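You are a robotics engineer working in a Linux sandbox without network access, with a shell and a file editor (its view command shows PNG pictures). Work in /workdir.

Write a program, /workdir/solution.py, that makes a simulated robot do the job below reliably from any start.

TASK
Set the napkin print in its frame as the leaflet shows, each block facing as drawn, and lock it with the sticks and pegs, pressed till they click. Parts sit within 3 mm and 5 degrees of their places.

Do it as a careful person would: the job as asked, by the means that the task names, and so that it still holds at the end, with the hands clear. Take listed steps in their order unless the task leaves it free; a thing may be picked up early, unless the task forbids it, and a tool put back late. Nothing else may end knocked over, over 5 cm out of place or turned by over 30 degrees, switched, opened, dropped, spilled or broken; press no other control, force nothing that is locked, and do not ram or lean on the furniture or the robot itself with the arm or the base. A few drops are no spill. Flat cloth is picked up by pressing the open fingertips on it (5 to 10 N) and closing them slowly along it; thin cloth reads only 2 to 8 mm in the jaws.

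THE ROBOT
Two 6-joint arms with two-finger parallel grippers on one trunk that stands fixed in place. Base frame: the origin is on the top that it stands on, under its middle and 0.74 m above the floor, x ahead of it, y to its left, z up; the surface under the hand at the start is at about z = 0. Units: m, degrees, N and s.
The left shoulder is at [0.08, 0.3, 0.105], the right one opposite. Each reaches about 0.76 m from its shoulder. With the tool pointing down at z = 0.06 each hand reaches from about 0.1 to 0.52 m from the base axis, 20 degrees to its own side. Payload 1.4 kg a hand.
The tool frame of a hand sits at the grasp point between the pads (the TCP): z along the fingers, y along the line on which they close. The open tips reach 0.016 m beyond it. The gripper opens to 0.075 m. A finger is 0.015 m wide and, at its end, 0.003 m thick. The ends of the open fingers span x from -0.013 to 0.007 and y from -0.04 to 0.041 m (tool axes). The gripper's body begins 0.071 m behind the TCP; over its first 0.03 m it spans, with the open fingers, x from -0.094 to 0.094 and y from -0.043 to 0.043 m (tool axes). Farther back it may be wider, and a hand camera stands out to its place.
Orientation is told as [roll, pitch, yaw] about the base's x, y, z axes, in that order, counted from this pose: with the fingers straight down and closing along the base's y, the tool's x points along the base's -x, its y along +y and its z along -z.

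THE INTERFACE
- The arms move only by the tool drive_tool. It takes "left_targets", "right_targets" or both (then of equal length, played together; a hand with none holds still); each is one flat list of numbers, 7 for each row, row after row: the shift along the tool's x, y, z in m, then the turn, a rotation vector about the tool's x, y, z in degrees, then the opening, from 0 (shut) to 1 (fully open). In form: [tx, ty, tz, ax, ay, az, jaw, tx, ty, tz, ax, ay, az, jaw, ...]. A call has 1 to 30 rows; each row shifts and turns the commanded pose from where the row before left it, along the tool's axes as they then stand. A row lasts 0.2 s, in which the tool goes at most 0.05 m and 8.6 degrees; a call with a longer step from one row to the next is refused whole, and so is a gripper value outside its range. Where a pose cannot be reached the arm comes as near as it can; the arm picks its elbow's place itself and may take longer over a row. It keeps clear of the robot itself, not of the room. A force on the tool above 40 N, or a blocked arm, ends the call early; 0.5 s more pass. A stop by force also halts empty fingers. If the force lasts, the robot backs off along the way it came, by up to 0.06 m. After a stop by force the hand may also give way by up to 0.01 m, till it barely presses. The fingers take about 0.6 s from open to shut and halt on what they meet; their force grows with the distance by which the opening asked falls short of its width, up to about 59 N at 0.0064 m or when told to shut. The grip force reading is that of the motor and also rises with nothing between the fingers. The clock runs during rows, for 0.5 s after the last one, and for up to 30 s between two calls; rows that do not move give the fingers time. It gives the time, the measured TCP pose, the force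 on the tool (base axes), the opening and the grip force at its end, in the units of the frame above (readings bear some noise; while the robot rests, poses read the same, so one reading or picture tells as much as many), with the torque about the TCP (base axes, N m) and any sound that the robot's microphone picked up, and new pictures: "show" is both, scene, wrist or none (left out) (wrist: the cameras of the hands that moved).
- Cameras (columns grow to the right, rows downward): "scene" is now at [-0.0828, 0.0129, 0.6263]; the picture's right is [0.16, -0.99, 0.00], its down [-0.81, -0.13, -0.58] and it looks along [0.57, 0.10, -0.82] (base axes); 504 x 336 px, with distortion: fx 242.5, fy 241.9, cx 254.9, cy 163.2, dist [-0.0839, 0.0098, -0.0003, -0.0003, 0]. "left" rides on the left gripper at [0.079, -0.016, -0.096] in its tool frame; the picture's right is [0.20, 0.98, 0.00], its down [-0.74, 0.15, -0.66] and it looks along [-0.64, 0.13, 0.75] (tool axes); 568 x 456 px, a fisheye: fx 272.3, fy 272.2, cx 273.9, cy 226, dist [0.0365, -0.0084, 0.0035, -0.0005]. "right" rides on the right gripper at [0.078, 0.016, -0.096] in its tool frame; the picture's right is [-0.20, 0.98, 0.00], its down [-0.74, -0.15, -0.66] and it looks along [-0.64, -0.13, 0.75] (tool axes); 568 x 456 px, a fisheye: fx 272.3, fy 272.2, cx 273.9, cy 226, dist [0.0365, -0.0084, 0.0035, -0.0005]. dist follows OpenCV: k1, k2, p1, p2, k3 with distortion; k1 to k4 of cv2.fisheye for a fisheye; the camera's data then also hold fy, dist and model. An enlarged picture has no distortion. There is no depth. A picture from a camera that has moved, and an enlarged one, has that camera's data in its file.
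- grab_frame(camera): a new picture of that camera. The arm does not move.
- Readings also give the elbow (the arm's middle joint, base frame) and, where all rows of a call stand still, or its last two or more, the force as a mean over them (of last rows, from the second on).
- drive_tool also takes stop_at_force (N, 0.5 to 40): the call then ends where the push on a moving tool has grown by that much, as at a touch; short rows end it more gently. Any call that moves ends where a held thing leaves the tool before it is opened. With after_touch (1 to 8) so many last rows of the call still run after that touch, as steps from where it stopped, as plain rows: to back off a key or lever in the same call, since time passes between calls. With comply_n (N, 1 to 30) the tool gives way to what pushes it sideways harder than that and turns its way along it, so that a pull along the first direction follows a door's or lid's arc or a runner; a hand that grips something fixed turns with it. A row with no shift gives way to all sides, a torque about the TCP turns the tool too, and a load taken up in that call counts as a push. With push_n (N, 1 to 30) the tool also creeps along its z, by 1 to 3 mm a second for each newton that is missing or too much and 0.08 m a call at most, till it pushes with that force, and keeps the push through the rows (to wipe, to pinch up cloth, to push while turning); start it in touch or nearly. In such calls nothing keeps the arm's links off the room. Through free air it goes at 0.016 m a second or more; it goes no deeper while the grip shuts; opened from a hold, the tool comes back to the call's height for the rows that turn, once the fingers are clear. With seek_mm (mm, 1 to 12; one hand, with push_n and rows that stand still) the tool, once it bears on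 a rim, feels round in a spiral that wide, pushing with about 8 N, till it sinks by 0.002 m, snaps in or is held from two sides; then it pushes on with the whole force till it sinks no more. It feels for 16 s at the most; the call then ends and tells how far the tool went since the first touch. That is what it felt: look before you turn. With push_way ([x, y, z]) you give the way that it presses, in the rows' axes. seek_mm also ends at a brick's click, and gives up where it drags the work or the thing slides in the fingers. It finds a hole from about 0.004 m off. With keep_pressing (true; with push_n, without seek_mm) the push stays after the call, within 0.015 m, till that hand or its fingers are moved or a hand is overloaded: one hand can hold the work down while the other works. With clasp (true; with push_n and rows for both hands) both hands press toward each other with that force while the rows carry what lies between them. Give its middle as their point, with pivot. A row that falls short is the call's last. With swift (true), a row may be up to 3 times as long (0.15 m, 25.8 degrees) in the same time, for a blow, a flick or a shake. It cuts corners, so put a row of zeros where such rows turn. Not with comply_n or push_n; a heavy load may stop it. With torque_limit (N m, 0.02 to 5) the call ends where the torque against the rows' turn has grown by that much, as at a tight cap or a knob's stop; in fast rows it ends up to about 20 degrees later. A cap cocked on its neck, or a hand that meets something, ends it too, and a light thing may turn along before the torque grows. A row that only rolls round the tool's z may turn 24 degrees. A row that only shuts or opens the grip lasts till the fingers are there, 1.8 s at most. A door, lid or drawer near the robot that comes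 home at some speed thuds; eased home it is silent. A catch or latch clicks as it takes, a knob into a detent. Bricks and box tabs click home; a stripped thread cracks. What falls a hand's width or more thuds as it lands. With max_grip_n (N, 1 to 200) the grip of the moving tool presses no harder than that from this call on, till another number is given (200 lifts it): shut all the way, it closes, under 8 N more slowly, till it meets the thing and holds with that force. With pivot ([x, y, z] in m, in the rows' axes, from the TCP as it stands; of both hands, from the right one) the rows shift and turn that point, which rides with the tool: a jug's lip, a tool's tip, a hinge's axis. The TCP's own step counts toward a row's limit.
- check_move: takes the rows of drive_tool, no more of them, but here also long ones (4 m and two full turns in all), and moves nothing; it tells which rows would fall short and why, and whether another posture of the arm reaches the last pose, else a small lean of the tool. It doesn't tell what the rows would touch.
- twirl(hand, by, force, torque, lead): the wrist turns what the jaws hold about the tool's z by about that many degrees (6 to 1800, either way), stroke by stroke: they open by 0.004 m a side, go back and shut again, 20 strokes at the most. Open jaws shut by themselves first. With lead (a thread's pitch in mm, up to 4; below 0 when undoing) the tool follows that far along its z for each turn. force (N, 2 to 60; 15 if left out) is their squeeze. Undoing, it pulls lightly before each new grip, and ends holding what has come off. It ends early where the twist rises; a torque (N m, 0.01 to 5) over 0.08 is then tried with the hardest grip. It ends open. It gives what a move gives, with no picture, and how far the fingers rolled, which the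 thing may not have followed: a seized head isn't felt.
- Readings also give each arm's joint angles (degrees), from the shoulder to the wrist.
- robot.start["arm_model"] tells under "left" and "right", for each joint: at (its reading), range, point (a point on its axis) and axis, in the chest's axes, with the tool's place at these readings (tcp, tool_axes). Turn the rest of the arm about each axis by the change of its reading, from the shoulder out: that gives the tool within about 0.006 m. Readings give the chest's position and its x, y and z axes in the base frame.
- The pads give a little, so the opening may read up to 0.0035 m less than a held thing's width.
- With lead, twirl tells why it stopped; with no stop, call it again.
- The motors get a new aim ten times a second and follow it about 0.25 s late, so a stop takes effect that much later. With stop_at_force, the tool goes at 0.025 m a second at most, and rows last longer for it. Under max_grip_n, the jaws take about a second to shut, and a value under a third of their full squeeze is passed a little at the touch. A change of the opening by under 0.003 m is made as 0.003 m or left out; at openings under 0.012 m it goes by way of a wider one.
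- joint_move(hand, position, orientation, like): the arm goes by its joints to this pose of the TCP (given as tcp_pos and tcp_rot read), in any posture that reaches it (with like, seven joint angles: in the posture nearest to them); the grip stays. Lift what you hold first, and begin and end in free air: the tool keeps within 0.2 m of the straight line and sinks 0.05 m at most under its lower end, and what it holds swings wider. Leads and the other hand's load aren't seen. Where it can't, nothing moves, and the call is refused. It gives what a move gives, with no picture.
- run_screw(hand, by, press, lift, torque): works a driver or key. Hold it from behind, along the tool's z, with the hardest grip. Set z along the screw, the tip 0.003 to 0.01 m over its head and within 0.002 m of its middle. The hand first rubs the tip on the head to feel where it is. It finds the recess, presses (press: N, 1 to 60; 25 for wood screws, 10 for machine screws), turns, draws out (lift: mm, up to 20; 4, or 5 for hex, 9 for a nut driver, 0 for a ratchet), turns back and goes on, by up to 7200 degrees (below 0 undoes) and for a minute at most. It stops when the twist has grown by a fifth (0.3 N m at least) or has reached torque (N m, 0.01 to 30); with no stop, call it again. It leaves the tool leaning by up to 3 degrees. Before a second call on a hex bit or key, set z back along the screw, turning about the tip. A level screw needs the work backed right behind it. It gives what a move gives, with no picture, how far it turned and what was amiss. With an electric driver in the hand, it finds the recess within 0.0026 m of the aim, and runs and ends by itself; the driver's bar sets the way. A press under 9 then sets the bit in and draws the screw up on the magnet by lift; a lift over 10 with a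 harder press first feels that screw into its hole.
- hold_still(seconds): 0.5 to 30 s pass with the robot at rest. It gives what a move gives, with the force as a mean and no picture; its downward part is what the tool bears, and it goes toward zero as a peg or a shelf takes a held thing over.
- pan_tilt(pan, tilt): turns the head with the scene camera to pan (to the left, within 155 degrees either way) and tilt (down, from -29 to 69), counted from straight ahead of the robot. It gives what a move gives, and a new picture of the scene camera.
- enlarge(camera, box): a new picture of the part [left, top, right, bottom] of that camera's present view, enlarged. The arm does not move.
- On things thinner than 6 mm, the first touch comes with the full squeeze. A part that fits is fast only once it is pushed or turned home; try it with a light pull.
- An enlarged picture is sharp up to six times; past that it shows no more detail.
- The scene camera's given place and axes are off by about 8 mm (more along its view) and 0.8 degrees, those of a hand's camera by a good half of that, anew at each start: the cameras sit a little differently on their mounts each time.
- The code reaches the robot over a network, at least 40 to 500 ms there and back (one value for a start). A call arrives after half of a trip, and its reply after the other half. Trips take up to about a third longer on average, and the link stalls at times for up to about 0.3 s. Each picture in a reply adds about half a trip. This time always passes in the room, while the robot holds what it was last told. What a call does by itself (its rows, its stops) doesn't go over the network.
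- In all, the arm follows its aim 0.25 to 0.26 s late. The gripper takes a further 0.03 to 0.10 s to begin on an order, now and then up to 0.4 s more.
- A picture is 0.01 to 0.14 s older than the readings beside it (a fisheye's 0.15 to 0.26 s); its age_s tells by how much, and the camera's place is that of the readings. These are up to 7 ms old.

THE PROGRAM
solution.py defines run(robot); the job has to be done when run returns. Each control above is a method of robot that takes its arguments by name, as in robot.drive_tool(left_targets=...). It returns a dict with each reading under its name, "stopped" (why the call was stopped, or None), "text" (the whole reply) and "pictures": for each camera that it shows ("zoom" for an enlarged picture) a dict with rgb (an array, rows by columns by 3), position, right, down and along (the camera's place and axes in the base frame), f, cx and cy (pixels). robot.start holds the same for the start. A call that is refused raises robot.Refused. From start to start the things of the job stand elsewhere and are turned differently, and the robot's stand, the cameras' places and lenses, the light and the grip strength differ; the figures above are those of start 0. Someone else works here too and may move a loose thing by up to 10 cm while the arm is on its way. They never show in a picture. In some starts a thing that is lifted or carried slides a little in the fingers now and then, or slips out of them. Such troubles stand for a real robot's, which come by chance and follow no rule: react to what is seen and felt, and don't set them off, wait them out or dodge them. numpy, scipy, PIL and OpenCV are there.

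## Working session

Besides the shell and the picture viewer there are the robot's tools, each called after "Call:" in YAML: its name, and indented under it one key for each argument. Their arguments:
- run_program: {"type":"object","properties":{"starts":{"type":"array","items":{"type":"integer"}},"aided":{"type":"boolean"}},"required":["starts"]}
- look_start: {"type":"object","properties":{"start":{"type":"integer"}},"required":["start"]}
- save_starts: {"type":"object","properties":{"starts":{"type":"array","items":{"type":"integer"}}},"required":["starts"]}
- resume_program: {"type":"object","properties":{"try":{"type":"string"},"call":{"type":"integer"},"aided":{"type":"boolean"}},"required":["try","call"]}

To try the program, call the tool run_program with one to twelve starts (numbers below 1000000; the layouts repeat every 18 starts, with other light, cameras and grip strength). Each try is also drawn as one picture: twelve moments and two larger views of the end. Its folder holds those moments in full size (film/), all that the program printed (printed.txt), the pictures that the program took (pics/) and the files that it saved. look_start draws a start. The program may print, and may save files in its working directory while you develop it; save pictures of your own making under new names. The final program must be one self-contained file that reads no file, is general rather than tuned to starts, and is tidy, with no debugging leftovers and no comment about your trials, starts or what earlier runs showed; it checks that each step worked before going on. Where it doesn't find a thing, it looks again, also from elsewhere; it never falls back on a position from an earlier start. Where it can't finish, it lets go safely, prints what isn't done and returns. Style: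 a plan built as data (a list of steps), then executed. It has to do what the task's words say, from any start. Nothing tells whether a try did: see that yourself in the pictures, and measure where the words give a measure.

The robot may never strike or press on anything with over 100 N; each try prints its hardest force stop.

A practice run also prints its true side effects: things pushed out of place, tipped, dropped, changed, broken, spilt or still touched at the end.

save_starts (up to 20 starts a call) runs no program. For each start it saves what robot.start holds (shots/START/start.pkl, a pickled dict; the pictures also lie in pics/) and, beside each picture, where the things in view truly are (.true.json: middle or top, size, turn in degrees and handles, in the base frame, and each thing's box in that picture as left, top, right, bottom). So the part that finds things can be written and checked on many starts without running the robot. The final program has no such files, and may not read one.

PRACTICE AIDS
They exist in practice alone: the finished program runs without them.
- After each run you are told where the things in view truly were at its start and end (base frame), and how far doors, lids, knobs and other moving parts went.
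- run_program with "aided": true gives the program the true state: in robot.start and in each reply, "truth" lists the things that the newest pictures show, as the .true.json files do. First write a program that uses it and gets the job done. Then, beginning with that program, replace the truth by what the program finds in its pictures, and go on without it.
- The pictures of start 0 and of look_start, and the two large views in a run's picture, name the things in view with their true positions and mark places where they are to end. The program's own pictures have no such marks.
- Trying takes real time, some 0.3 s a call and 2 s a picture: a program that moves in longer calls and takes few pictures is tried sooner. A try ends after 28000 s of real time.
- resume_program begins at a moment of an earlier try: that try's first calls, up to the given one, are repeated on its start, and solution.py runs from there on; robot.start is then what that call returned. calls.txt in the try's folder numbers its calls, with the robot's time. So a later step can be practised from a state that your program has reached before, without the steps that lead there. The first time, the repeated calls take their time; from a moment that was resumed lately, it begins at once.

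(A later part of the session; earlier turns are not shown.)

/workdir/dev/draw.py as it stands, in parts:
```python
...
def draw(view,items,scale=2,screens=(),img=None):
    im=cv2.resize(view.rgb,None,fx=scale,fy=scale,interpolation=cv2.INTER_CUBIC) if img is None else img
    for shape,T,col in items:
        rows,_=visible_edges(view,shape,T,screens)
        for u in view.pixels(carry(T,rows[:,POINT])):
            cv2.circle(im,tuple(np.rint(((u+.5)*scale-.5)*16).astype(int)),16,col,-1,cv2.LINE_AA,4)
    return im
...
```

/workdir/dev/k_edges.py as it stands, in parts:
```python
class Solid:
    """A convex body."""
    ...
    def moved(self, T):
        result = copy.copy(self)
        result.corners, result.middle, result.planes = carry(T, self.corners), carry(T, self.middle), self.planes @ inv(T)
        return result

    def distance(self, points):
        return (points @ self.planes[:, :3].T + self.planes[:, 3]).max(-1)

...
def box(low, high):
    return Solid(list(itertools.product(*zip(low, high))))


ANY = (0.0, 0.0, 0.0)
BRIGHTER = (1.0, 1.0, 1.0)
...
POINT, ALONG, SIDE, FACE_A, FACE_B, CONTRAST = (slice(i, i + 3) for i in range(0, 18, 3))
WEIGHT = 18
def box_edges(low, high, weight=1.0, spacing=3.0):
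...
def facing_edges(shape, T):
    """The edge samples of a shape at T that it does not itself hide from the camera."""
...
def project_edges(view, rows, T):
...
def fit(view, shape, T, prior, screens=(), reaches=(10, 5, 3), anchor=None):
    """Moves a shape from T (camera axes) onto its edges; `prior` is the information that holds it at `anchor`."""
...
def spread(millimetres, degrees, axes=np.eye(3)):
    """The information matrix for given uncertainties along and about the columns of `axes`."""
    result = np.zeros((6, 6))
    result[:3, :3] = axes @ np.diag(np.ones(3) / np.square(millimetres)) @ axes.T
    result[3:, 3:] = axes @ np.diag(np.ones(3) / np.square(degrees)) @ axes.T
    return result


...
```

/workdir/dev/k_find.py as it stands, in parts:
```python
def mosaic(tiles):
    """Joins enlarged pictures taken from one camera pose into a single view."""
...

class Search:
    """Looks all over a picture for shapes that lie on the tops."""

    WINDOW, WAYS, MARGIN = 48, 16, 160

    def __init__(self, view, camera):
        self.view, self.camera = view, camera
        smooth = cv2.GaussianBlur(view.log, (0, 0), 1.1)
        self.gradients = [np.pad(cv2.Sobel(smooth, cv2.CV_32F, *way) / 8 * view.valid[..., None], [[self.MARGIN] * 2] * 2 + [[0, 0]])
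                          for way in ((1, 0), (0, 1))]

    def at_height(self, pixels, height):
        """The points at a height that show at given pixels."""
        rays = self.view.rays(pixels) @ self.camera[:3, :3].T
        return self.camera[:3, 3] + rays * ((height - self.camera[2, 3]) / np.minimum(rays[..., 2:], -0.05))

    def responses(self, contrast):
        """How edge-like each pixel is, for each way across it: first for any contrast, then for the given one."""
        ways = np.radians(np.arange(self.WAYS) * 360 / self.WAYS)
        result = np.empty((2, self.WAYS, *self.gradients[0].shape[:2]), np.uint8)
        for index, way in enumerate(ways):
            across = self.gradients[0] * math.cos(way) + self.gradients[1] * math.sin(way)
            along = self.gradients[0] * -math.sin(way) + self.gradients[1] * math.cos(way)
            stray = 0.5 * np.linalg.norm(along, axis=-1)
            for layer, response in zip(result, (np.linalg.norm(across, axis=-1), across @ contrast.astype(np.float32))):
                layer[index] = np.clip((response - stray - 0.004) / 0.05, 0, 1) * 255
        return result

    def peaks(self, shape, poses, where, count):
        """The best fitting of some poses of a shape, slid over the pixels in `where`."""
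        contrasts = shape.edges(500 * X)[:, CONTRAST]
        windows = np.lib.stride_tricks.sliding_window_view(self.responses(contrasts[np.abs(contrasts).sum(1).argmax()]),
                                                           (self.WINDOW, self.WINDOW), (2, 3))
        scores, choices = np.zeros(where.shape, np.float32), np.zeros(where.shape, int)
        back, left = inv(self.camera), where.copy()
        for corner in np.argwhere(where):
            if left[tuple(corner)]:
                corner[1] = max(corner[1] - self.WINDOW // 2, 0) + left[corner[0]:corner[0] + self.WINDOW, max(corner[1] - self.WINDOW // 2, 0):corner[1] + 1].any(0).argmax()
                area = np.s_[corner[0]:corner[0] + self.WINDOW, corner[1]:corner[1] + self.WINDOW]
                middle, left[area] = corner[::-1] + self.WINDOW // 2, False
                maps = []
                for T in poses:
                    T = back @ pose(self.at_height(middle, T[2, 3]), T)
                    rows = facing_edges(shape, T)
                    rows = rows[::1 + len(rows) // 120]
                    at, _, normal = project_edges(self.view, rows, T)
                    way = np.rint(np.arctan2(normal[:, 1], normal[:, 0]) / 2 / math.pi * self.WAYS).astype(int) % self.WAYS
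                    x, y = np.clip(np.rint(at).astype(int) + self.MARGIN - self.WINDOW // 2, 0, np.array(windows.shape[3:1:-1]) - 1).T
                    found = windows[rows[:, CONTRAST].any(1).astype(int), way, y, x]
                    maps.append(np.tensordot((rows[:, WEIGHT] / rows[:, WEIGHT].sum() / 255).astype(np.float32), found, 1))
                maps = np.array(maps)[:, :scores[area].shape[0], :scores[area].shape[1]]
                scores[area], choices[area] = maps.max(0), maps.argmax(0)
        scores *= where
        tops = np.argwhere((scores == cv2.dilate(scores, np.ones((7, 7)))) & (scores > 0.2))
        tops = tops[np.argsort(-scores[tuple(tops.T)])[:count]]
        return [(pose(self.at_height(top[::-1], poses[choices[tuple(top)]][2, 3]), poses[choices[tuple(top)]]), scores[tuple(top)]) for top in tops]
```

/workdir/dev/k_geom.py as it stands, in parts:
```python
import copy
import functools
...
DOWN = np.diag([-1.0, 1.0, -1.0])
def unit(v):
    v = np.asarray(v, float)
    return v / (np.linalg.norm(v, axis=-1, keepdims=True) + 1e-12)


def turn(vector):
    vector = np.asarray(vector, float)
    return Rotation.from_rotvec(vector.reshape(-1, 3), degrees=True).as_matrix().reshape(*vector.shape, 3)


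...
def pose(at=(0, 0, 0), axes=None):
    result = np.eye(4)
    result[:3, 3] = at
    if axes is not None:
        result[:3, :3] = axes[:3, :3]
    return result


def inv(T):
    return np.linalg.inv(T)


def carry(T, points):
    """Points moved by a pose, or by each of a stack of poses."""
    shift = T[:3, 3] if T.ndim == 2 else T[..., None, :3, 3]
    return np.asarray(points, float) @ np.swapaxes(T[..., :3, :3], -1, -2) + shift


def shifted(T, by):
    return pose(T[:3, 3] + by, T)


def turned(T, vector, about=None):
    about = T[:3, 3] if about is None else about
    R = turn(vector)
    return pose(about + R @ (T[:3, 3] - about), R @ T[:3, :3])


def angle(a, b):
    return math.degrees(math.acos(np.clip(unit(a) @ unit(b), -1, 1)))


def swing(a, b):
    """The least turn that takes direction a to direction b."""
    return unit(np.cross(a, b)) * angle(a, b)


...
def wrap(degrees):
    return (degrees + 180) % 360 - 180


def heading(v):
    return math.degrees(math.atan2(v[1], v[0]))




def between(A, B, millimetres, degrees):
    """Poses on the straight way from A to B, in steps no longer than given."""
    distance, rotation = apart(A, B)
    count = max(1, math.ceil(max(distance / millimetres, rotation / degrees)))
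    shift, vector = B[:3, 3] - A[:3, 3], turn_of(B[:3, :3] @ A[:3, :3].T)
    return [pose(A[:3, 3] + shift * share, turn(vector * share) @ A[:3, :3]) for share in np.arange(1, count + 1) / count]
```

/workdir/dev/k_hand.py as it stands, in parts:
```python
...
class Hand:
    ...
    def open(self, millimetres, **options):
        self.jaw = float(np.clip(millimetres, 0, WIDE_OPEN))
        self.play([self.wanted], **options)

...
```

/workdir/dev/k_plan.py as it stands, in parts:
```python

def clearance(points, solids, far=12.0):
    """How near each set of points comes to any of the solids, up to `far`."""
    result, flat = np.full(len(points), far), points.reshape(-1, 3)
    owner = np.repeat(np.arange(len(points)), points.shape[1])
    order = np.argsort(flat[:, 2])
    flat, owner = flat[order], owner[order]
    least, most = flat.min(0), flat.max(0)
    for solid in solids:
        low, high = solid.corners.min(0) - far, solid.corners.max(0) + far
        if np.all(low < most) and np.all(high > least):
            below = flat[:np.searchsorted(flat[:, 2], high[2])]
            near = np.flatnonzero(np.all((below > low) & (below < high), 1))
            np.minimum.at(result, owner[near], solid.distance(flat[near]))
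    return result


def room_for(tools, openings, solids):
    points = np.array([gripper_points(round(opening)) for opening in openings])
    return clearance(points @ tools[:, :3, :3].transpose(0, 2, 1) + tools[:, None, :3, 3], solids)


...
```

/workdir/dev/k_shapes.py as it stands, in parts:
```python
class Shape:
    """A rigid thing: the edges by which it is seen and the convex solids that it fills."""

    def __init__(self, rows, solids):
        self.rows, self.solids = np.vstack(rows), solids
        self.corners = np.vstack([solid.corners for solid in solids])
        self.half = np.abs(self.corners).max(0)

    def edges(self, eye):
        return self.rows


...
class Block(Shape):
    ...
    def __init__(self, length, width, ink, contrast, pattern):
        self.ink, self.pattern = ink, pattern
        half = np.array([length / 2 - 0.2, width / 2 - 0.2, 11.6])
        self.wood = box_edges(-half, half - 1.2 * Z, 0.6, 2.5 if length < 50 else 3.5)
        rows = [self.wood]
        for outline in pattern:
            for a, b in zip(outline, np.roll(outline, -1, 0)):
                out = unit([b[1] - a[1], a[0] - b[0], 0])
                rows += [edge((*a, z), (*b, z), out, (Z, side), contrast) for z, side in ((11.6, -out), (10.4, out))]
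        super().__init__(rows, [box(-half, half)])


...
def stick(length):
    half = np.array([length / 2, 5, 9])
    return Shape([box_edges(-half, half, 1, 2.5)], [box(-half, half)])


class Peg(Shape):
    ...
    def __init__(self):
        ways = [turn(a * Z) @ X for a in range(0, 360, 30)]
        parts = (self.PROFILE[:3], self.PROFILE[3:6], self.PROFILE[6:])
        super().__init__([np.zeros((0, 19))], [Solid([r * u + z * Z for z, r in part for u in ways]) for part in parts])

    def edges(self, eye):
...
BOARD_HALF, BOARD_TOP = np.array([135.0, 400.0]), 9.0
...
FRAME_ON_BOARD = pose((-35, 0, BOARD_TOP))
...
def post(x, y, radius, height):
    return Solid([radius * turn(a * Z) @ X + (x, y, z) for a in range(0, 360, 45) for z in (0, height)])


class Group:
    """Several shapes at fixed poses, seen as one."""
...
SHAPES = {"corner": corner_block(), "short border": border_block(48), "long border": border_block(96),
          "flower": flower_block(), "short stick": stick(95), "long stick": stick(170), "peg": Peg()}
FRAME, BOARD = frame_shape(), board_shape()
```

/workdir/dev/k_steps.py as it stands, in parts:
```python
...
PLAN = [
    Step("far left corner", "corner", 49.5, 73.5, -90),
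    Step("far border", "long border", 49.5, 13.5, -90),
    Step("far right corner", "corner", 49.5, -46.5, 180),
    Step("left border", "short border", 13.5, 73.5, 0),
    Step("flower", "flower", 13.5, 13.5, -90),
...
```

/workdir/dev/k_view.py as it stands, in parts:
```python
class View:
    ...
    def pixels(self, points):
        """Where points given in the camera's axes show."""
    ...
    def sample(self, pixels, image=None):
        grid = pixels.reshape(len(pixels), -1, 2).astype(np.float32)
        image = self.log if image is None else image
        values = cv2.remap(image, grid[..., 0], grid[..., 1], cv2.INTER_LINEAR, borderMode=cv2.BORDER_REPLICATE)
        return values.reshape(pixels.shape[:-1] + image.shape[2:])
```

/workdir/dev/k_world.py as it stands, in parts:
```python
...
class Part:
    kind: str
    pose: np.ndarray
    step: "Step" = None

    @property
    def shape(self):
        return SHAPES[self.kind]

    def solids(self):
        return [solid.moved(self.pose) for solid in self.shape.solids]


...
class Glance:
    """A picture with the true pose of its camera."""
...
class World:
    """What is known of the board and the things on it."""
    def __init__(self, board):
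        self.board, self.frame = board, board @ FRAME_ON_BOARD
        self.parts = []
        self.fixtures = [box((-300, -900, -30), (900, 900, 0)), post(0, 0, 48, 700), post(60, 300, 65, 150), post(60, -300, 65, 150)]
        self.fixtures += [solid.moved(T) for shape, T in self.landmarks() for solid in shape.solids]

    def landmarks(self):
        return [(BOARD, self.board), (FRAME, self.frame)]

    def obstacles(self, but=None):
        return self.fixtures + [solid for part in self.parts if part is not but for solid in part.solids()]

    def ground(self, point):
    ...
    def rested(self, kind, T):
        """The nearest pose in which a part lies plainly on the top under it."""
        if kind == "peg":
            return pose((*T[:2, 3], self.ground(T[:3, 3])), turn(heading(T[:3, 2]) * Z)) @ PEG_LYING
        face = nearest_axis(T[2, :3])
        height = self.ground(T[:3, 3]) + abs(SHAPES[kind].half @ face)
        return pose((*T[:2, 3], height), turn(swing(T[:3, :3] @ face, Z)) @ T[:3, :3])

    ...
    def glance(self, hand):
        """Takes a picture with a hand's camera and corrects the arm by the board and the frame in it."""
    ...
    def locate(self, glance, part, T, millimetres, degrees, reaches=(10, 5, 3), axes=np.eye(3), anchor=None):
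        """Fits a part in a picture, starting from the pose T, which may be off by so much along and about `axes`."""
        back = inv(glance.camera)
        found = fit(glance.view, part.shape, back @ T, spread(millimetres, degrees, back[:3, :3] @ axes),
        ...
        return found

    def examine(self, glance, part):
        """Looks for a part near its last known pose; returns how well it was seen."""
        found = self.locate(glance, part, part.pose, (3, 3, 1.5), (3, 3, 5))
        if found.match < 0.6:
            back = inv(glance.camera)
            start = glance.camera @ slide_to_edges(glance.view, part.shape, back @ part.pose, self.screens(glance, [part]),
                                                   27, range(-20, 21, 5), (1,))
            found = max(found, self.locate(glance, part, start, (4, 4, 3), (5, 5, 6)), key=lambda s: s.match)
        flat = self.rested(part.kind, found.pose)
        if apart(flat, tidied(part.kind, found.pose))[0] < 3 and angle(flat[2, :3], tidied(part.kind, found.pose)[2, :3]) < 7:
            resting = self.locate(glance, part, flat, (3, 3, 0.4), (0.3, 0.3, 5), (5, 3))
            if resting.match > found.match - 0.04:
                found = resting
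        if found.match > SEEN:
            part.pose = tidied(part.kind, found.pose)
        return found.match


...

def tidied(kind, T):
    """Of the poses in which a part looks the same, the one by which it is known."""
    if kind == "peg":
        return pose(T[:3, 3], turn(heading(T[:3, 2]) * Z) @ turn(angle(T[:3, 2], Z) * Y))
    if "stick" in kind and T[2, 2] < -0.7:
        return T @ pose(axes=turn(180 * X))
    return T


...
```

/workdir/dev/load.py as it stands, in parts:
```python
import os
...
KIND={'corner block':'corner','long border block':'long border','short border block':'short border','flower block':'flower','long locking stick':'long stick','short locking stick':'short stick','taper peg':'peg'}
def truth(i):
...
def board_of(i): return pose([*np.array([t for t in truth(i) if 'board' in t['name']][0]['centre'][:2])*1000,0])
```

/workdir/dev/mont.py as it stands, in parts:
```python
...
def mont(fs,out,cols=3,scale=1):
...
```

```bash
cd /workdir; python - <<'E'
p='/workdir/dev/k_shapes.py';s=open(p).read()
s=s.replace('''    def __init__(self, rows, solids):
        self.rows, self.solids = np.vstack(rows), solids
        self.corners = np.vstack([solid.corners for solid in solids])
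        self.half = np.abs(self.corners).max(0)
''','''    def __init__(self, rows, solids, colour=None, paint=None):
        """`paint` holds points at which its `colour` shows."""
        self.rows, self.solids, self.colour, self.paint = np.vstack(rows), solids, colour, paint
        self.corners = np.vstack([solid.corners for solid in solids])
        self.half = np.abs(self.corners).max(0)
        self.skin = np.vstack([self.corners, np.unique(box_edges(-self.half, self.half)[:, POINT], axis=0)])
''')
s=s.replace('''        self.ink, self.pattern = ink, pattern
''','')
s=s.replace('''        self.wood = box_edges(-half, half - 1.2 * Z, 0.6, 2.5 if length < 50 else 3.5)
        rows = [self.wood]
''','''        rows = [box_edges(-half, half - 1.2 * Z, 0.6, 2.5 if length < 50 else 3.5)]
''')
s=s.replace('''        super().__init__(rows, [box(-half, half)])
''','''        paint = [(*(point + outline.mean(0)) / 2, 11.6) for outline in pattern[1:] for point in outline]
        super().__init__(rows, [box(-half, half)], ink, np.array(paint))
''')
s=s.replace('''    return Shape([box_edges(-half, half, 1, 2.5)], [box(-half, half)])''','''    return Shape([box_edges(-half, half, 1, 2.5)], [box(-half, half)], "brown", np.outer(np.linspace(-0.48, 0.48, 20), length * X))''')
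s=s.replace('''        super().__init__([np.zeros((0, 19))], [Solid([r * u + z * Z for z, r in part for u in ways]) for part in parts])
''','''        solids = [Solid([r * u + z * Z for z, r in part for u in ways]) for part in parts]
        super().__init__([np.zeros((0, 19))], solids, "gold", np.array(list(itertools.product((-2, 2), (-2, 2), range(-20, 21, 4)))))
        self.skin = np.array([np.interp(z, *np.transpose(self.PROFILE)) * u + z * Z for z in np.linspace(-23.5, 23.5, 22) for u in ways])
''')
open(p,'w').write(s)

p='/workdir/dev/k_plan.py';s=open(p).read()
cl=s[s.index('def clearance'):s.index('def room_for')]
open(p,'w').write(s.replace(cl,''))
p='/workdir/dev/k_edges.py';s=open(p).read()
s=s.replace('ANY = (0.0',cl+'ANY = (0.0')
open(p,'w').write(s)

p='/workdir/dev/k_find.py';s=open(p).read()
s=s[:s.index('class Search')]+'''class Search:
    """Looks all over a picture for shapes that lie on the tops."""

    WINDOW, WAYS = 48, 16

    def __init__(self, glance):
        self.view, self.camera = glance.view, glance.camera
        smooth = cv2.GaussianBlur(self.view.log, (0, 0), 1.1)
        self.gradients = [cv2.Sobel(smooth, cv2.CV_32F, *way) / 8 * self.view.valid[..., None] for way in ((1, 0), (0, 1))]
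        self.any_edge = np.maximum(self.responses(unit(BRIGHTER)), self.responses(unit((1, 0, -1))))
        self.any_edge = np.maximum(self.any_edge, np.roll(self.any_edge, self.WAYS // 2, 0))
        self.floor = self.at_height(np.stack(np.indices(self.view.valid.shape)[::-1], -1), 0)

    def at_height(self, pixels, height):
        """The points at a height that show at given pixels."""
        rays = self.view.rays(pixels) @ self.camera[:3, :3].T
        return self.camera[:3, 3] + rays * ((height - self.camera[2, 3]) / np.minimum(rays[..., 2:], -0.05))

    def responses(self, contrast):
        """How much like an edge with this contrast each pixel is, for each way across it."""
        right, down = (np.pad(gradient @ np.float32(contrast), self.WINDOW) for gradient in self.gradients)
        ways = [(math.cos(a), math.sin(a)) for a in np.arange(self.WAYS) * 2 * math.pi / self.WAYS]
        return np.array([np.clip((c * right + s * down - 0.5 * np.abs(c * down - s * right) - 0.004) * 5000, 0, 255).astype(np.uint8)
                         for c, s in ways])

    def windows(self, where):
        """The top left corners of squares that together cover the marked pixels."""
        left = where.copy()
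        while left.any():
            row, column = np.unravel_index(left.argmax(), left.shape)
            start = max(column - self.WINDOW + 1, 0)
            column = start + left[row:row + self.WINDOW, start:column + 1].any(0).argmax()
            left[row:row + self.WINDOW, column:column + self.WINDOW] = False
            yield row, column

    def peaks(self, shape, poses, where, count):
        """The best fitting of some poses of a shape, slid over the pixels in `where`."""
        contrasts, size, back = shape.edges(500 * X)[:, CONTRAST], self.WINDOW, inv(self.camera)
        layers = np.array([self.any_edge, self.responses(contrasts[np.abs(contrasts).sum(1).argmax()])])
        views = np.lib.stride_tricks.sliding_window_view(layers, (size, size), (2, 3))
        scores, choices = (np.zeros(np.add(where.shape, size), kind) for kind in (np.float32, int))
        places = {height: None for height in [T[2, 3] for T in poses]}
        for row, column in self.windows(where):
            places, maps = {height: self.at_height((column + size // 2, row + size // 2), height) for height in places}, []
            for T in poses:
                T = back @ pose(places[T[2, 3]], T)
                rows = facing_edges(shape, T)
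                total, rows = rows[:, WEIGHT].sum(), rows[::1 + len(rows) // 120]
                at, _, normal = project_edges(self.view, rows, T)
                way = np.rint(np.arctan2(normal[:, 1], normal[:, 0]) / 2 / math.pi * self.WAYS).astype(int) % self.WAYS
                x, y = np.clip(np.rint(at).astype(int) + size // 2, 0, self.view.size + size).T
                found = views[rows[:, CONTRAST].any(1).astype(int), way, y, x]
                shares = np.float32(rows[:, WEIGHT] / rows[:, WEIGHT].sum() / 255)
                maps.append((np.tensordot(shares, found, 1) - 0.25) * math.sqrt(total))
            area = np.s_[row:row + size, column:column + size]
            scores[area], choices[area] = np.max(maps, 0), np.argmax(maps, 0)
        scores = scores[:-size, :-size] * where
        tops = np.argwhere((scores == cv2.dilate(scores, np.ones((11, 11)))) & (scores > 0))
        best = [(top, poses[choices[tuple(top)]]) for top in tops[np.argsort(-scores[tuple(tops.T)])[:count]]]
        return [pose(self.at_height(top[::-1], T[2, 3]), T) for top, T in best]

    def colours(self, board):
        """Which pixels have which colour, judged against the felt."""
        felt = np.all(np.abs(carry(inv(board), self.floor)[..., :2]) < BOARD_HALF - 20, -1) & (self.view.valid > 0)
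        red, green, blue = np.moveaxis(self.view.log - np.median(self.view.log[felt], 0), -1, 0)
        warm, yellow = red - green, green - blue
        return {"red": (warm > 0.42) & (yellow < 0.3), "blue": yellow < -0.2, "green": (warm < -0.12) & (yellow > 0.15),
                "brown": (np.abs(warm - 0.33) < 0.12) & (green < -0.15) & (np.abs(yellow - 0.3) < 0.17), "gold": yellow > 0.58,
                "wood": (np.abs(warm - 0.18) < 0.12) & (np.abs(yellow - 0.33) < 0.2) & (green > -0.7),
                "paper": (np.abs(warm) < 0.12) & (np.abs(yellow) < 0.12) & (green > 0.3)}


def grown(mask, pixels):
    return cv2.dilate(mask.astype(np.uint8), cv2.getStructuringElement(cv2.MORPH_ELLIPSE, (2 * pixels + 1,) * 2)) > 0


def without_specks(mask):
    return ~grown(~mask, 1)


def find_board(view):
    """The board's pose in a scene camera's axes, or None."""
    search, back = Search(Glance(view, view.pose)), inv(view.pose)
    where = np.all(np.abs(search.floor[..., :2] - (290, 0)) < (110, 220), -1)
    frames = search.peaks(FRAME, [pose(BOARD_TOP * Z, turn(yaw * Z)) for yaw in range(-14, 15, 2)], where, 3)
    both, prior = Group([(BOARD, np.eye(4)), (FRAME, FRAME_ON_BOARD)]), spread((50, 50, 10), (1, 1, 3), back[:3, :3])
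    fits = [fit(view, both, back @ T @ inv(FRAME_ON_BOARD), prior, (), (16, 10, 5, 3)) for T in frames]
    best = max(fits, key=lambda found: found.match, default=None)
    return best.pose if best and best.match > 0.5 else None


@functools.cache
def lying_poses(kind):
    """The ways in which a part may lie about, at the felt's height."""
    shape = SHAPES[kind]
    if kind == "peg":
        leans = [turn(lean * Y) for lean in (64, 80, 100)]
        return [pose(17 * Z, turn(yaw * Z) @ R) for yaw in range(0, 360, 10) for R in leans] + [pose(32 * Z, R) for R in (np.eye(3), DOWN)]
    faces = [Z, Y] if "stick" in kind else [face for face in (Z, Y, -Y, X, -X, -Z) if abs(shape.half @ face) < 30]
    yaws = np.arange(0, 180 if "stick" in kind else 360, min(10, 200 / shape.half[0]))
    poses = [pose((BOARD_TOP + abs(shape.half @ face)) * Z, turn(yaw * Z) @ face_up(face)) for face in faces for yaw in yaws]
    if kind == "corner":
        poses += [turned(T, 27 * axis) for T in poses[:len(yaws)] for axis in (X, -X, Y, -Y)]
    return poses


def find_leaflet(world, search, paper):
    """The room that the leaflet takes up behind the board, as a list of solids."""
    on_board = carry(inv(world.board), search.floor)
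    paper = without_specks(paper & (on_board[..., 0] > BOARD_HALF[0] - 40) & (np.abs(on_board[..., 1]) < 350))
    _, labels, sizes, _ = cv2.connectedComponentsWithStats(grown(paper, 4).astype(np.uint8))
    if len(sizes) < 2 or sizes[1:, cv2.CC_STAT_AREA].max() < 1500:
        return []
    foot = cv2.boxPoints(cv2.minAreaRect(np.float32(search.floor[labels == 1 + sizes[1:, cv2.CC_STAT_AREA].argmax(), :2])))
    return [Solid([(x + back, y, z) for x, y in foot for back, z in ((0, 0), (150, 265), (150, 0))])]


def find_parts(world, glance, search):
    """Adds to the world those of its missing parts that a picture shows."""
    colours, view = search.colours(world.board), glance.view
    free = world.within_bounds(search.floor) & (view.valid > 0)
    xx, xy, yy = (cv2.GaussianBlur((a * b).sum(-1), (0, 0), 6) for a, b in itertools.combinations_with_replacement(search.gradients, 2))
    cornered = xx + yy - np.hypot(xx - yy, 2 * xy) > 2e-4
    for plain in (False, True):
        for part in world.parts:
            outline = cv2.convexHull(np.int32(view.pixels(carry(inv(glance.camera) @ part.pose, part.shape.corners))))
            free &= cv2.fillConvexPoly(np.zeros_like(view.valid), outline, 1) == 0
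        candidates = []
        for kind, count in world.missing().items():
            shape, poses = SHAPES[kind], lying_poses(kind)
            if plain and isinstance(shape, Block):
                poses = [T for T in poses if T[2, 2] < -0.9 and T[1, 0] >= 0 or T[0, 2] > 0.7 and shape.half[1] > 20]
                where = colours["wood"] & cornered & free
            elif not plain:
                where = grown(without_specks(colours[shape.colour]) & free, 16 if isinstance(shape, Block) else 3) & free
            else:
                continue
            for T in search.peaks(shape, poses, where, 4 + 3 * count):
                part = Part(kind, T)
                found = world.size_up(glance, part)
                spots = part.shape.paint if not plain else shape.skin * 0.7
                painted = view.sample(view.pixels(carry(inv(glance.camera) @ part.pose, spots)),
                                      np.float32(colours["wood" if plain else shape.colour])).mean()
                DEBUG.append((kind, plain, part.pose, found.match, found.count, painted))
                if found.match > 0.5 and painted > 0.5:
                    candidates.append(((found.match - 0.4) * found.count, part))
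        for _, part in sorted(candidates, key=lambda candidate: -candidate[0]):
            if part.kind in world.missing() and clearance(carry(part.pose, part.shape.skin * 0.8)[None], world.obstacles())[0] > -1:
                world.parts.append(part)
'''
open(p,'w').write(s)

p='/workdir/dev/k_world.py';s=open(p).read()
s=s.replace('''    step: "Step" = None
''','''    step: "Step" = None
    blank: list = field(default_factory=list)
    ink_seen: bool = False
''')
s=s.replace('''        self.parts = []
        self.fixtures = [box((-300, -900, -30), (900, 900, 0)), post(0, 0, 48, 700), post(60, 300, 65, 150), post(60, -300, 65, 150)]
        self.fixtures += [solid.moved(T) for shape, T in self.landmarks() for solid in shape.solids]
''','''        self.parts, self.robot, self.furniture = [], ROBOT_STAND, [DRESS_FORM.moved(board)]
        self.tops = [box((-300, -900, -30), (900, 900, 0))] + [solid.moved(T) for shape, T in self.landmarks() for solid in shape.solids]
''')
s=s.replace('''        return self.fixtures + [solid for part in self.parts if part is not but for solid in part.solids()]
''','''        return self.tops + self.robot + self.furniture + [solid for part in self.parts if part is not but for solid in part.solids()]

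    def missing(self):
        return collections.Counter(step.kind for step in PLAN) - collections.Counter(part.kind for part in self.parts)

    def within_bounds(self, points):
        """Whether points of the table's plane lie where a part may be."""
        x, y, _ = np.moveaxis(carry(inv(self.board), points), -1, 0)
        result = (points[..., 0] > 50) & (np.abs(y) < BOARD_HALF[1] + 160) & (x < BOARD_HALF[0] + np.where(y > 235, 30, 110))
        for solid in self.robot + self.furniture[1:]:
            result[result] = solid.distance(points[result] + Z) > 0
        return result

    def dropped(self, part, T, way):
        """T moved along a downward direction until the part just touches what is under it."""
        solids = self.tops + [solid for other in self.parts if other is not part for solid in other.solids()]
        shifts = np.outer(np.arange(-36, 30, 0.5), way / -way[2])
        room = clearance(carry(T, part.shape.skin) + shifts[:, None], solids, 1.0)
        return shifted(T, shifts[np.argmax(room < 0.25)])
''')
s=s.replace('''    def examine(self, glance, part):''','''    def size_up(self, glance, part):
        """Fits a part of which only a rough pose is known, and sets it on what lies under it."""
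        sight = unit(part.pose[:3, 3] - glance.camera[:3, 3])
        found = self.locate(glance, part, self.dropped(part, part.pose, sight), (8, 8, 2), 10, (6, 4, 3))
        found.pose = self.dropped(part, tidied(part.kind, found.pose), sight)
        if angle(self.rested(part.kind, found.pose)[2, :3], found.pose[2, :3]) < 9:
            flat = self.dropped(part, pose(found.pose[:3, 3], self.rested(part.kind, found.pose)), sight)
            resting = self.locate(glance, part, flat, (8, 8, 0.2), (0.2, 0.2, 10), (4, 3))
            if resting.match > found.match - 0.04:
                found = resting
        part.pose = tidied(part.kind, found.pose)
        return found

    def examine(self, glance, part):''')
s=s.replace('''def tidied(kind, T):''','''def face_up(face):
    return turn(180 * X if face[2] < -0.9 else swing(face, Z))


def tidied(kind, T):''')
open(p,'w').write(s)
p='/workdir/dev/k_shapes.py';s=open(p).read()
s+='''ROBOT_STAND = [post(0, 0, 48, 700), post(60, 300, 40, 130), post(60, -300, 40, 130)]
DRESS_FORM = post(285, 470, 200, 800)  # In the board's axes: it stands beyond the far left corner.
'''
open(p,'w').write(s)
p='/workdir/dev/k_geom.py';s=open(p).read()
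open(p,'w').write(s.replace('import copy','import collections\nimport copy').replace('\n\n\n\n\ndef between','\n\n\ndef between'))
E
cat > /tmp/c.py <<'E'
import os;os.environ['PARTS']='k_geom k_kin k_view k_edges k_shapes k_hand k_world k_find k_steps'
exec(open('/workdir/dev/load.py').read())
for s in map(int,sys.argv[1:]):
    DEBUG=[]
    d=pickle.load(open(glob.glob(f'runs/01*_start{s}/survey.pkl')[0],'rb'));v=mosaic(d['tiles']);t=time.time()
    b=find_board(v);W=World(board_of(s));g=Glance(v,W.board@inv(b));S=Search(g)
    W.furniture+=find_leaflet(W,S,S.colours(W.board)['paper']);t1=time.time()
    find_parts(W,g,S);print(s,dict(W.missing()),'t',round(t1-t,1),round(time.time()-t1,1),'leaflet',np.sort(W.furniture[1].corners[W.furniture[1].corners[:,2]==0][:,0])[:2] if len(W.furniture)>1 else None)
    tr=[t for t in truth(s) if t['name'] in KIND];ms=[]
    for p in W.parts:
        t=min(tr,key=lambda t:np.linalg.norm(np.array(t['centre'])*1000-p.pose[:3,3]));e=p.pose[:3,3]-np.array(t['centre'])*1000
        m=[x for x in DEBUG if x[2] is p.pose][0];tilt=angle(p.pose[:3,2],Z);ms.append(m[3])
        dy=wrap(heading(p.pose[:3,0])-t['yaw']) if t['tilt']<20 and 'stick' not in p.kind else 0
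        if KIND[t['name']]!=p.kind or np.linalg.norm(e)>2.5 or abs(tilt-t['tilt'])>5 or abs(dy)>4 or m[3]<.62 or m[5]<.7: print('   ',p.kind,t['name'],t['centre'],e,'tilt',round(tilt),t['tilt'],'dyaw',round(dy),'m',round(m[3],2),'paint',round(m[5],2),m[1])
    false=[x for x in DEBUG if min(np.linalg.norm(np.array(t['centre'])*1000-x[2][:3,3]) for t in tr)>45 and x[5]>.4]
    print('    min match',round(min(ms),2),'false',[(x[0],x[2][:3,3].round().tolist(),round(x[3],2),round(float(x[5]),2)) for x in sorted(false,key=lambda x:-x[3])[:2]])
    pickle.dump((g,W,DEBUG),open(f'/tmp/det{s}.pkl','wb'))
E
(python /tmp/c.py 127 128 129 130 132 133 > /tmp/o1 2>&1 &  python /tmp/c.py 134 136 138 141 143 > /tmp/o2 2>&1; wait); cat /tmp/o1 /tmp/o2
```

```text
127 {} t 3.1 16.3 leaflet [520.89 532.09]
    min match 0.63 false [('long stick', [398.0, 42.0, 40.0], 0.63, 0.75), ('long stick', [180.0, 169.0, 22.0], 0.6, 0.7)]
128 {} t 3.1 13.2 leaflet [514.84 516.05]
    corner corner block [0.166, 0.256, 0.012] [-23.07 -13.13   6.86] tilt 36 90 dyaw 0 m 0.55 paint 0.63 False
    peg taper peg [0.223, -0.191, 0.017] [-2.76 -0.57 -0.08] tilt 80 80 dyaw 0 m 0.59 paint 0.98 False
    peg taper peg [0.346, -0.168, 0.017] [-5.51  0.82  0.25] tilt 80 80 dyaw 0 m 0.54 paint 0.63 False
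    min match 0.54 false [('long stick', [504.0, 104.0, 9.0], 0.53, 0.66)]
129 {} t 2.6 15.1 leaflet [502.8 503.5]
    long stick long locking stick [0.419, 0.033, 0.018] [-1.64 -0.11  2.83] tilt 4 0 dyaw 0 m 0.94 paint 1.0 False
    short stick short locking stick [0.319, -0.317, 0.005] [-6.02  3.39  8.74] tilt 91 90 dyaw 0 m 0.87 paint 1.0 False
    peg taper peg [0.422, -0.345, 0.008] [-0.01 -1.92 -0.11] tilt 80 80 dyaw 0 m 0.57 paint 1.0 False
    corner corner block [0.485, 0.3, 0.012] [-7.99 -3.83  8.59] tilt 180 90 dyaw 0 m 0.8 paint 1.0 True
    min match 0.57 false [('long stick', [183.0, -23.0, 16.0], 0.63, 0.65), ('long stick', [179.0, 22.0, 23.0], 0.62, 0.47)]
130 {} t 2.0 15.1 leaflet [501.33 506.55]
    short stick short locking stick [0.308, -0.312, 0.016] [-3.22 -2.75 -1.9 ] tilt 90 9 dyaw 0 m 0.55 paint 1.0 False
    peg taper peg [0.32, -0.167, 0.017] [-2.59 -0.05  3.42] tilt 93 80 dyaw 0 m 0.61 paint 0.62 False
    peg taper peg [0.319, -0.219, 0.017] [-1.27 -1.24  0.06] tilt 80 80 dyaw 0 m 0.6 paint 0.95 False
    min match 0.55 false [('long stick', [182.0, 185.0, 19.0], 0.68, 0.6), ('long stick', [180.0, 174.0, 22.0], 0.67, 0.55)]
132 {} t 2.2 17.7 leaflet [454.47 462.12]
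    long border long border block [0.354, 0.265, 0.021] [21.93 -4.94 -0.4 ] tilt 90 0 dyaw 0 m 0.53 paint 0.72 False
    peg taper peg [0.386, -0.2, 0.017] [-5.53 -2.13  5.8 ] tilt 100 80 dyaw 0 m 0.65 paint 0.66 False
    min match 0.53 false []
133 {} t 2.3 12.5 leaflet [533.32 539.78]
    peg taper peg [0.466, -0.215, 0.013] [-8.16  1.46  5.52] tilt 58 64 dyaw 0 m 0.67 paint 0.91 False
    corner corner block [0.484, 0.22, 0.012] [ 1.42  0.26 -0.52] tilt 180 90 dyaw 0 m 0.83 paint 1.0 True
    min match 0.66 false [('short stick', [411.0, 41.0, 18.0], 0.74, 0.75), ('long stick', [411.0, 54.0, 18.0], 0.68, 0.72)]
134 {} t 2.6 13.9 leaflet [469.15 473.89]
    peg taper peg [0.379, -0.232, 0.022] [ 1.58 -0.01  0.23] tilt 97 98 dyaw 0 m 0.7 paint 0.69 False
    peg taper peg [0.436, -0.281, 0.008] [-5.53  2.7   7.5 ] tilt 80 80 dyaw 0 m 0.65 paint 0.89 False
    corner corner block [0.118, 0.3, 0.012] [ 1.62 -2.19  1.4 ] tilt 172 90 dyaw 0 m 0.64 paint 1.0 True
    min match 0.64 false [('long stick', [131.0, -91.0, 24.0], 0.57, 0.79), ('long stick', [133.0, -90.0, 19.0], 0.57, 0.89)]
136 {} t 2.8 15.6 leaflet [493.96 494.46]
    flower flower block [0.254, -0.218, 0.021] [ 7.62 -1.64 -0.57] tilt 0 0 dyaw 0 m 0.92 paint 1.0 False
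    long border long border block [0.4, 0.271, 0.021] [ 2.67 -2.07  0.86] tilt 2 0 dyaw 0 m 0.93 paint 0.99 False
    long border long border block [0.294, 0.321, 0.021] [ 5.38 -0.94  1.29] tilt 3 0 dyaw 0 m 0.91 paint 1.0 False
    long stick long locking stick [0.413, 0.006, 0.018] [-0.36 -0.67  4.53] tilt 3 0 dyaw 0 m 0.93 paint 1.0 False
    short border short border block [0.333, -0.087, 0.021] [ 4.82 -0.37  0.72] tilt 2 0 dyaw 0 m 0.92 paint 1.0 False
    short border short border block [0.245, -0.065, 0.021] [ 6.75 -1.01  0.93] tilt 2 0 dyaw 0 m 0.93 paint 1.0 False
    corner corner block [0.154, 0.315, 0.012] [ 7.85  3.35 -0.64] tilt 0 0 dyaw 0 m 0.92 paint 1.0 False
    corner corner block [0.3, 0.26, 0.021] [ 6.39  0.07 -0.35] tilt 0 0 dyaw 0 m 0.87 paint 1.0 False
    short stick short locking stick [0.435, -0.314, 0.015] [ 1.38 -1.42 -1.34] tilt 93 13 dyaw 0 m 0.7 paint 1.0 False
    corner corner block [0.163, 0.2, 0.012] [ 7.47  1.1  -0.  ] tilt 90 90 dyaw 0 m 0.73 paint 0.89 False
    peg taper peg [0.467, -0.091, 0.014] [-4.36  1.35  0.49] tilt 102 99 dyaw 0 m 0.61 paint 0.76 False
    corner short border block [0.333, -0.087, 0.021] [ 49.84 -88.47  13.48] tilt 171 0 dyaw -139 m 0.58 paint 1.0 True
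    min match 0.58 false [('corner', [383.0, -175.0, 34.0], 0.58, 1.0), ('corner', [464.0, 460.0, 21.0], 0.42, 0.71)]
138 {} t 2.5 19.3 leaflet [520.45 521.41]
    short stick short locking stick [0.368, -0.51, 0.009] [-0.52 -0.95  0.65] tilt 5 0 dyaw 0 m 0.9 paint 0.54 False
    peg taper peg [0.459, -0.21, 0.015] [-17.8    8.02  17.9 ] tilt 5 104 dyaw 0 m 0.64 paint 0.71 False
    peg taper peg [0.262, -0.428, 0.017] [ 0.49 -0.14 -0.04] tilt 80 80 dyaw 0 m 0.57 paint 0.62 False
    corner corner block [0.488, 0.076, 0.012] [ 0.67  0.58 -0.63] tilt 180 90 dyaw 0 m 0.85 paint 1.0 True
    min match 0.57 false [('corner', [381.0, -323.0, 32.0], 0.49, 1.0), ('corner', [419.0, -201.0, 56.0], 0.49, 0.41)]
141 {} t 2.5 14.7 leaflet [498.79 500.73]
    short stick short locking stick [0.359, -0.325, 0.005] [-7.87  4.88 10.65] tilt 92 90 dyaw 0 m 0.72 paint 1.0 False
    peg taper peg [0.36, -0.239, 0.024] [ 0.75 -0.52  0.32] tilt 99 102 dyaw 0 m 0.66 paint 0.6 False
    peg taper peg [0.284, -0.266, 0.017] [-0.69 -1.05 -0.01] tilt 80 80 dyaw 0 m 0.55 paint 0.95 False
    min match 0.55 false []
143 {} t 2.4 16.0 leaflet [485.61 523.06]
    peg taper peg [0.448, -0.366, 0.017] [ 1.54 -2.13  0.19] tilt 80 79 dyaw 0 m 0.61 paint 0.87 False
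    min match 0.61 false [('long stick', [455.0, -219.0, 18.0], 0.47, 0.55)]
```

```bash
cd /workdir; cat > /tmp/d.py <<'E'
import os;os.environ['PARTS']='k_geom k_kin k_view k_edges k_shapes k_hand k_world k_find k_steps'
exec(open('/workdir/dev/load.py').read())
ims=[]
for a in sys.argv[1:]:
    s,x,y=map(int,a.split(','));g,W,D=pickle.load(open(f'/tmp/det{s}.pkl','rb'));back=inv(g.camera)
    im=draw(g.view,[(p.shape,back@p.pose,(0,255,255)) for p in W.parts]+[(sh,back@T,(0,255,0)) for sh,T in W.landmarks()],3)
    raw=cv2.resize(g.view.rgb,None,fx=3,fy=3,interpolation=cv2.INTER_CUBIC)
    u,v=(g.view.pixels(carry(back,(x,y,15)))*3).astype(int);ims.append(np.hstack([q[max(v-110,0):v+110,u-130:u+130] for q in (raw,im)]))
    print(a,[(d[0][:7],round(angle(d[2][:3,2],Z)),round(d[3],2),d[4],round(float(d[5]),1)) for d in D if np.linalg.norm(d[2][:2,3]-(x,y))<35])
mont(ims,'pics/m.png',3,1)
E
python /tmp/d.py 128,166,256 128,346,-168 130,308,-312 130,320,-167 132,354,265 132,386,-200 136,489,304 136,190,100 138,459,-210 136,435,-314 141,284,-266 134,118,300
```

```text
128,166,256 [('corner', 90, 0.83, 121, 0.4), ('corner', 36, 0.55, 121, 0.6)]
128,346,-168 [('peg', 80, 0.54, 75, 0.6), ('peg', 60, 0.53, 53, 0.8), ('peg', 97, 0.39, 84, 0.4)]
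130,308,-312 [('short s', 90, 0.55, 147, 1.0)]
130,320,-167 [('peg', 93, 0.61, 84, 0.6), ('peg', 59, 0.63, 51, 0.6)]
132,354,265 [('long bo', 0, 0.88, 280, 1.0), ('long bo', 0, 0.73, 280, 0.9), ('long bo', 0, 0.73, 280, 0.9), ('long bo', 0, 0.62, 280, 0.8), ('long bo', 0, 0.63, 280, 0.8), ('long bo', 87, 0.61, 267, 0.8), ('long bo', 90, 0.53, 280, 0.7), ('short b', 0, 0.8, 191, 1.0), ('short b', 0, 0.8, 191, 1.0), ('short b', 0, 0.72, 191, 1.0), ('short b', 0, 0.74, 191, 1.0), ('short b', 0, 0.73, 191, 1.0)]
132,386,-200 [('peg', 100, 0.65, 84, 0.7), ('peg', 65, 0.66, 53, 0.5), ('peg', 60, 0.64, 45, 0.7), ('peg', 65, 0.34, 77, 0.4), ('peg', 80, 0.28, 77, 0.3)]
136,489,304 [('corner', 176, 0.89, 81, 1.0), ('corner', 180, 0.43, 81, 1.0)]
136,190,100 []
138,459,-210 [('peg', 5, 0.64, 70, 0.7), ('peg', 69, 0.51, 74, 0.4)]
136,435,-314 [('short s', 93, 0.7, 147, 1.0), ('long st', 90, 0.37, 237, 0.6)]
141,284,-266 [('peg', 80, 0.55, 75, 0.9), ('peg', 62, 0.48, 57, 0.7), ('peg', 92, 0.28, 84, 0.4), ('peg', 5, 0.36, 66, 0.4)]
134,118,300 [('corner', 172, 0.64, 81, 1.0), ('corner', 178, 0.55, 81, 0.8), ('corner', 180, 0.48, 81, 0.9), ('corner', 180, 0.49, 81, 0.7)]
```

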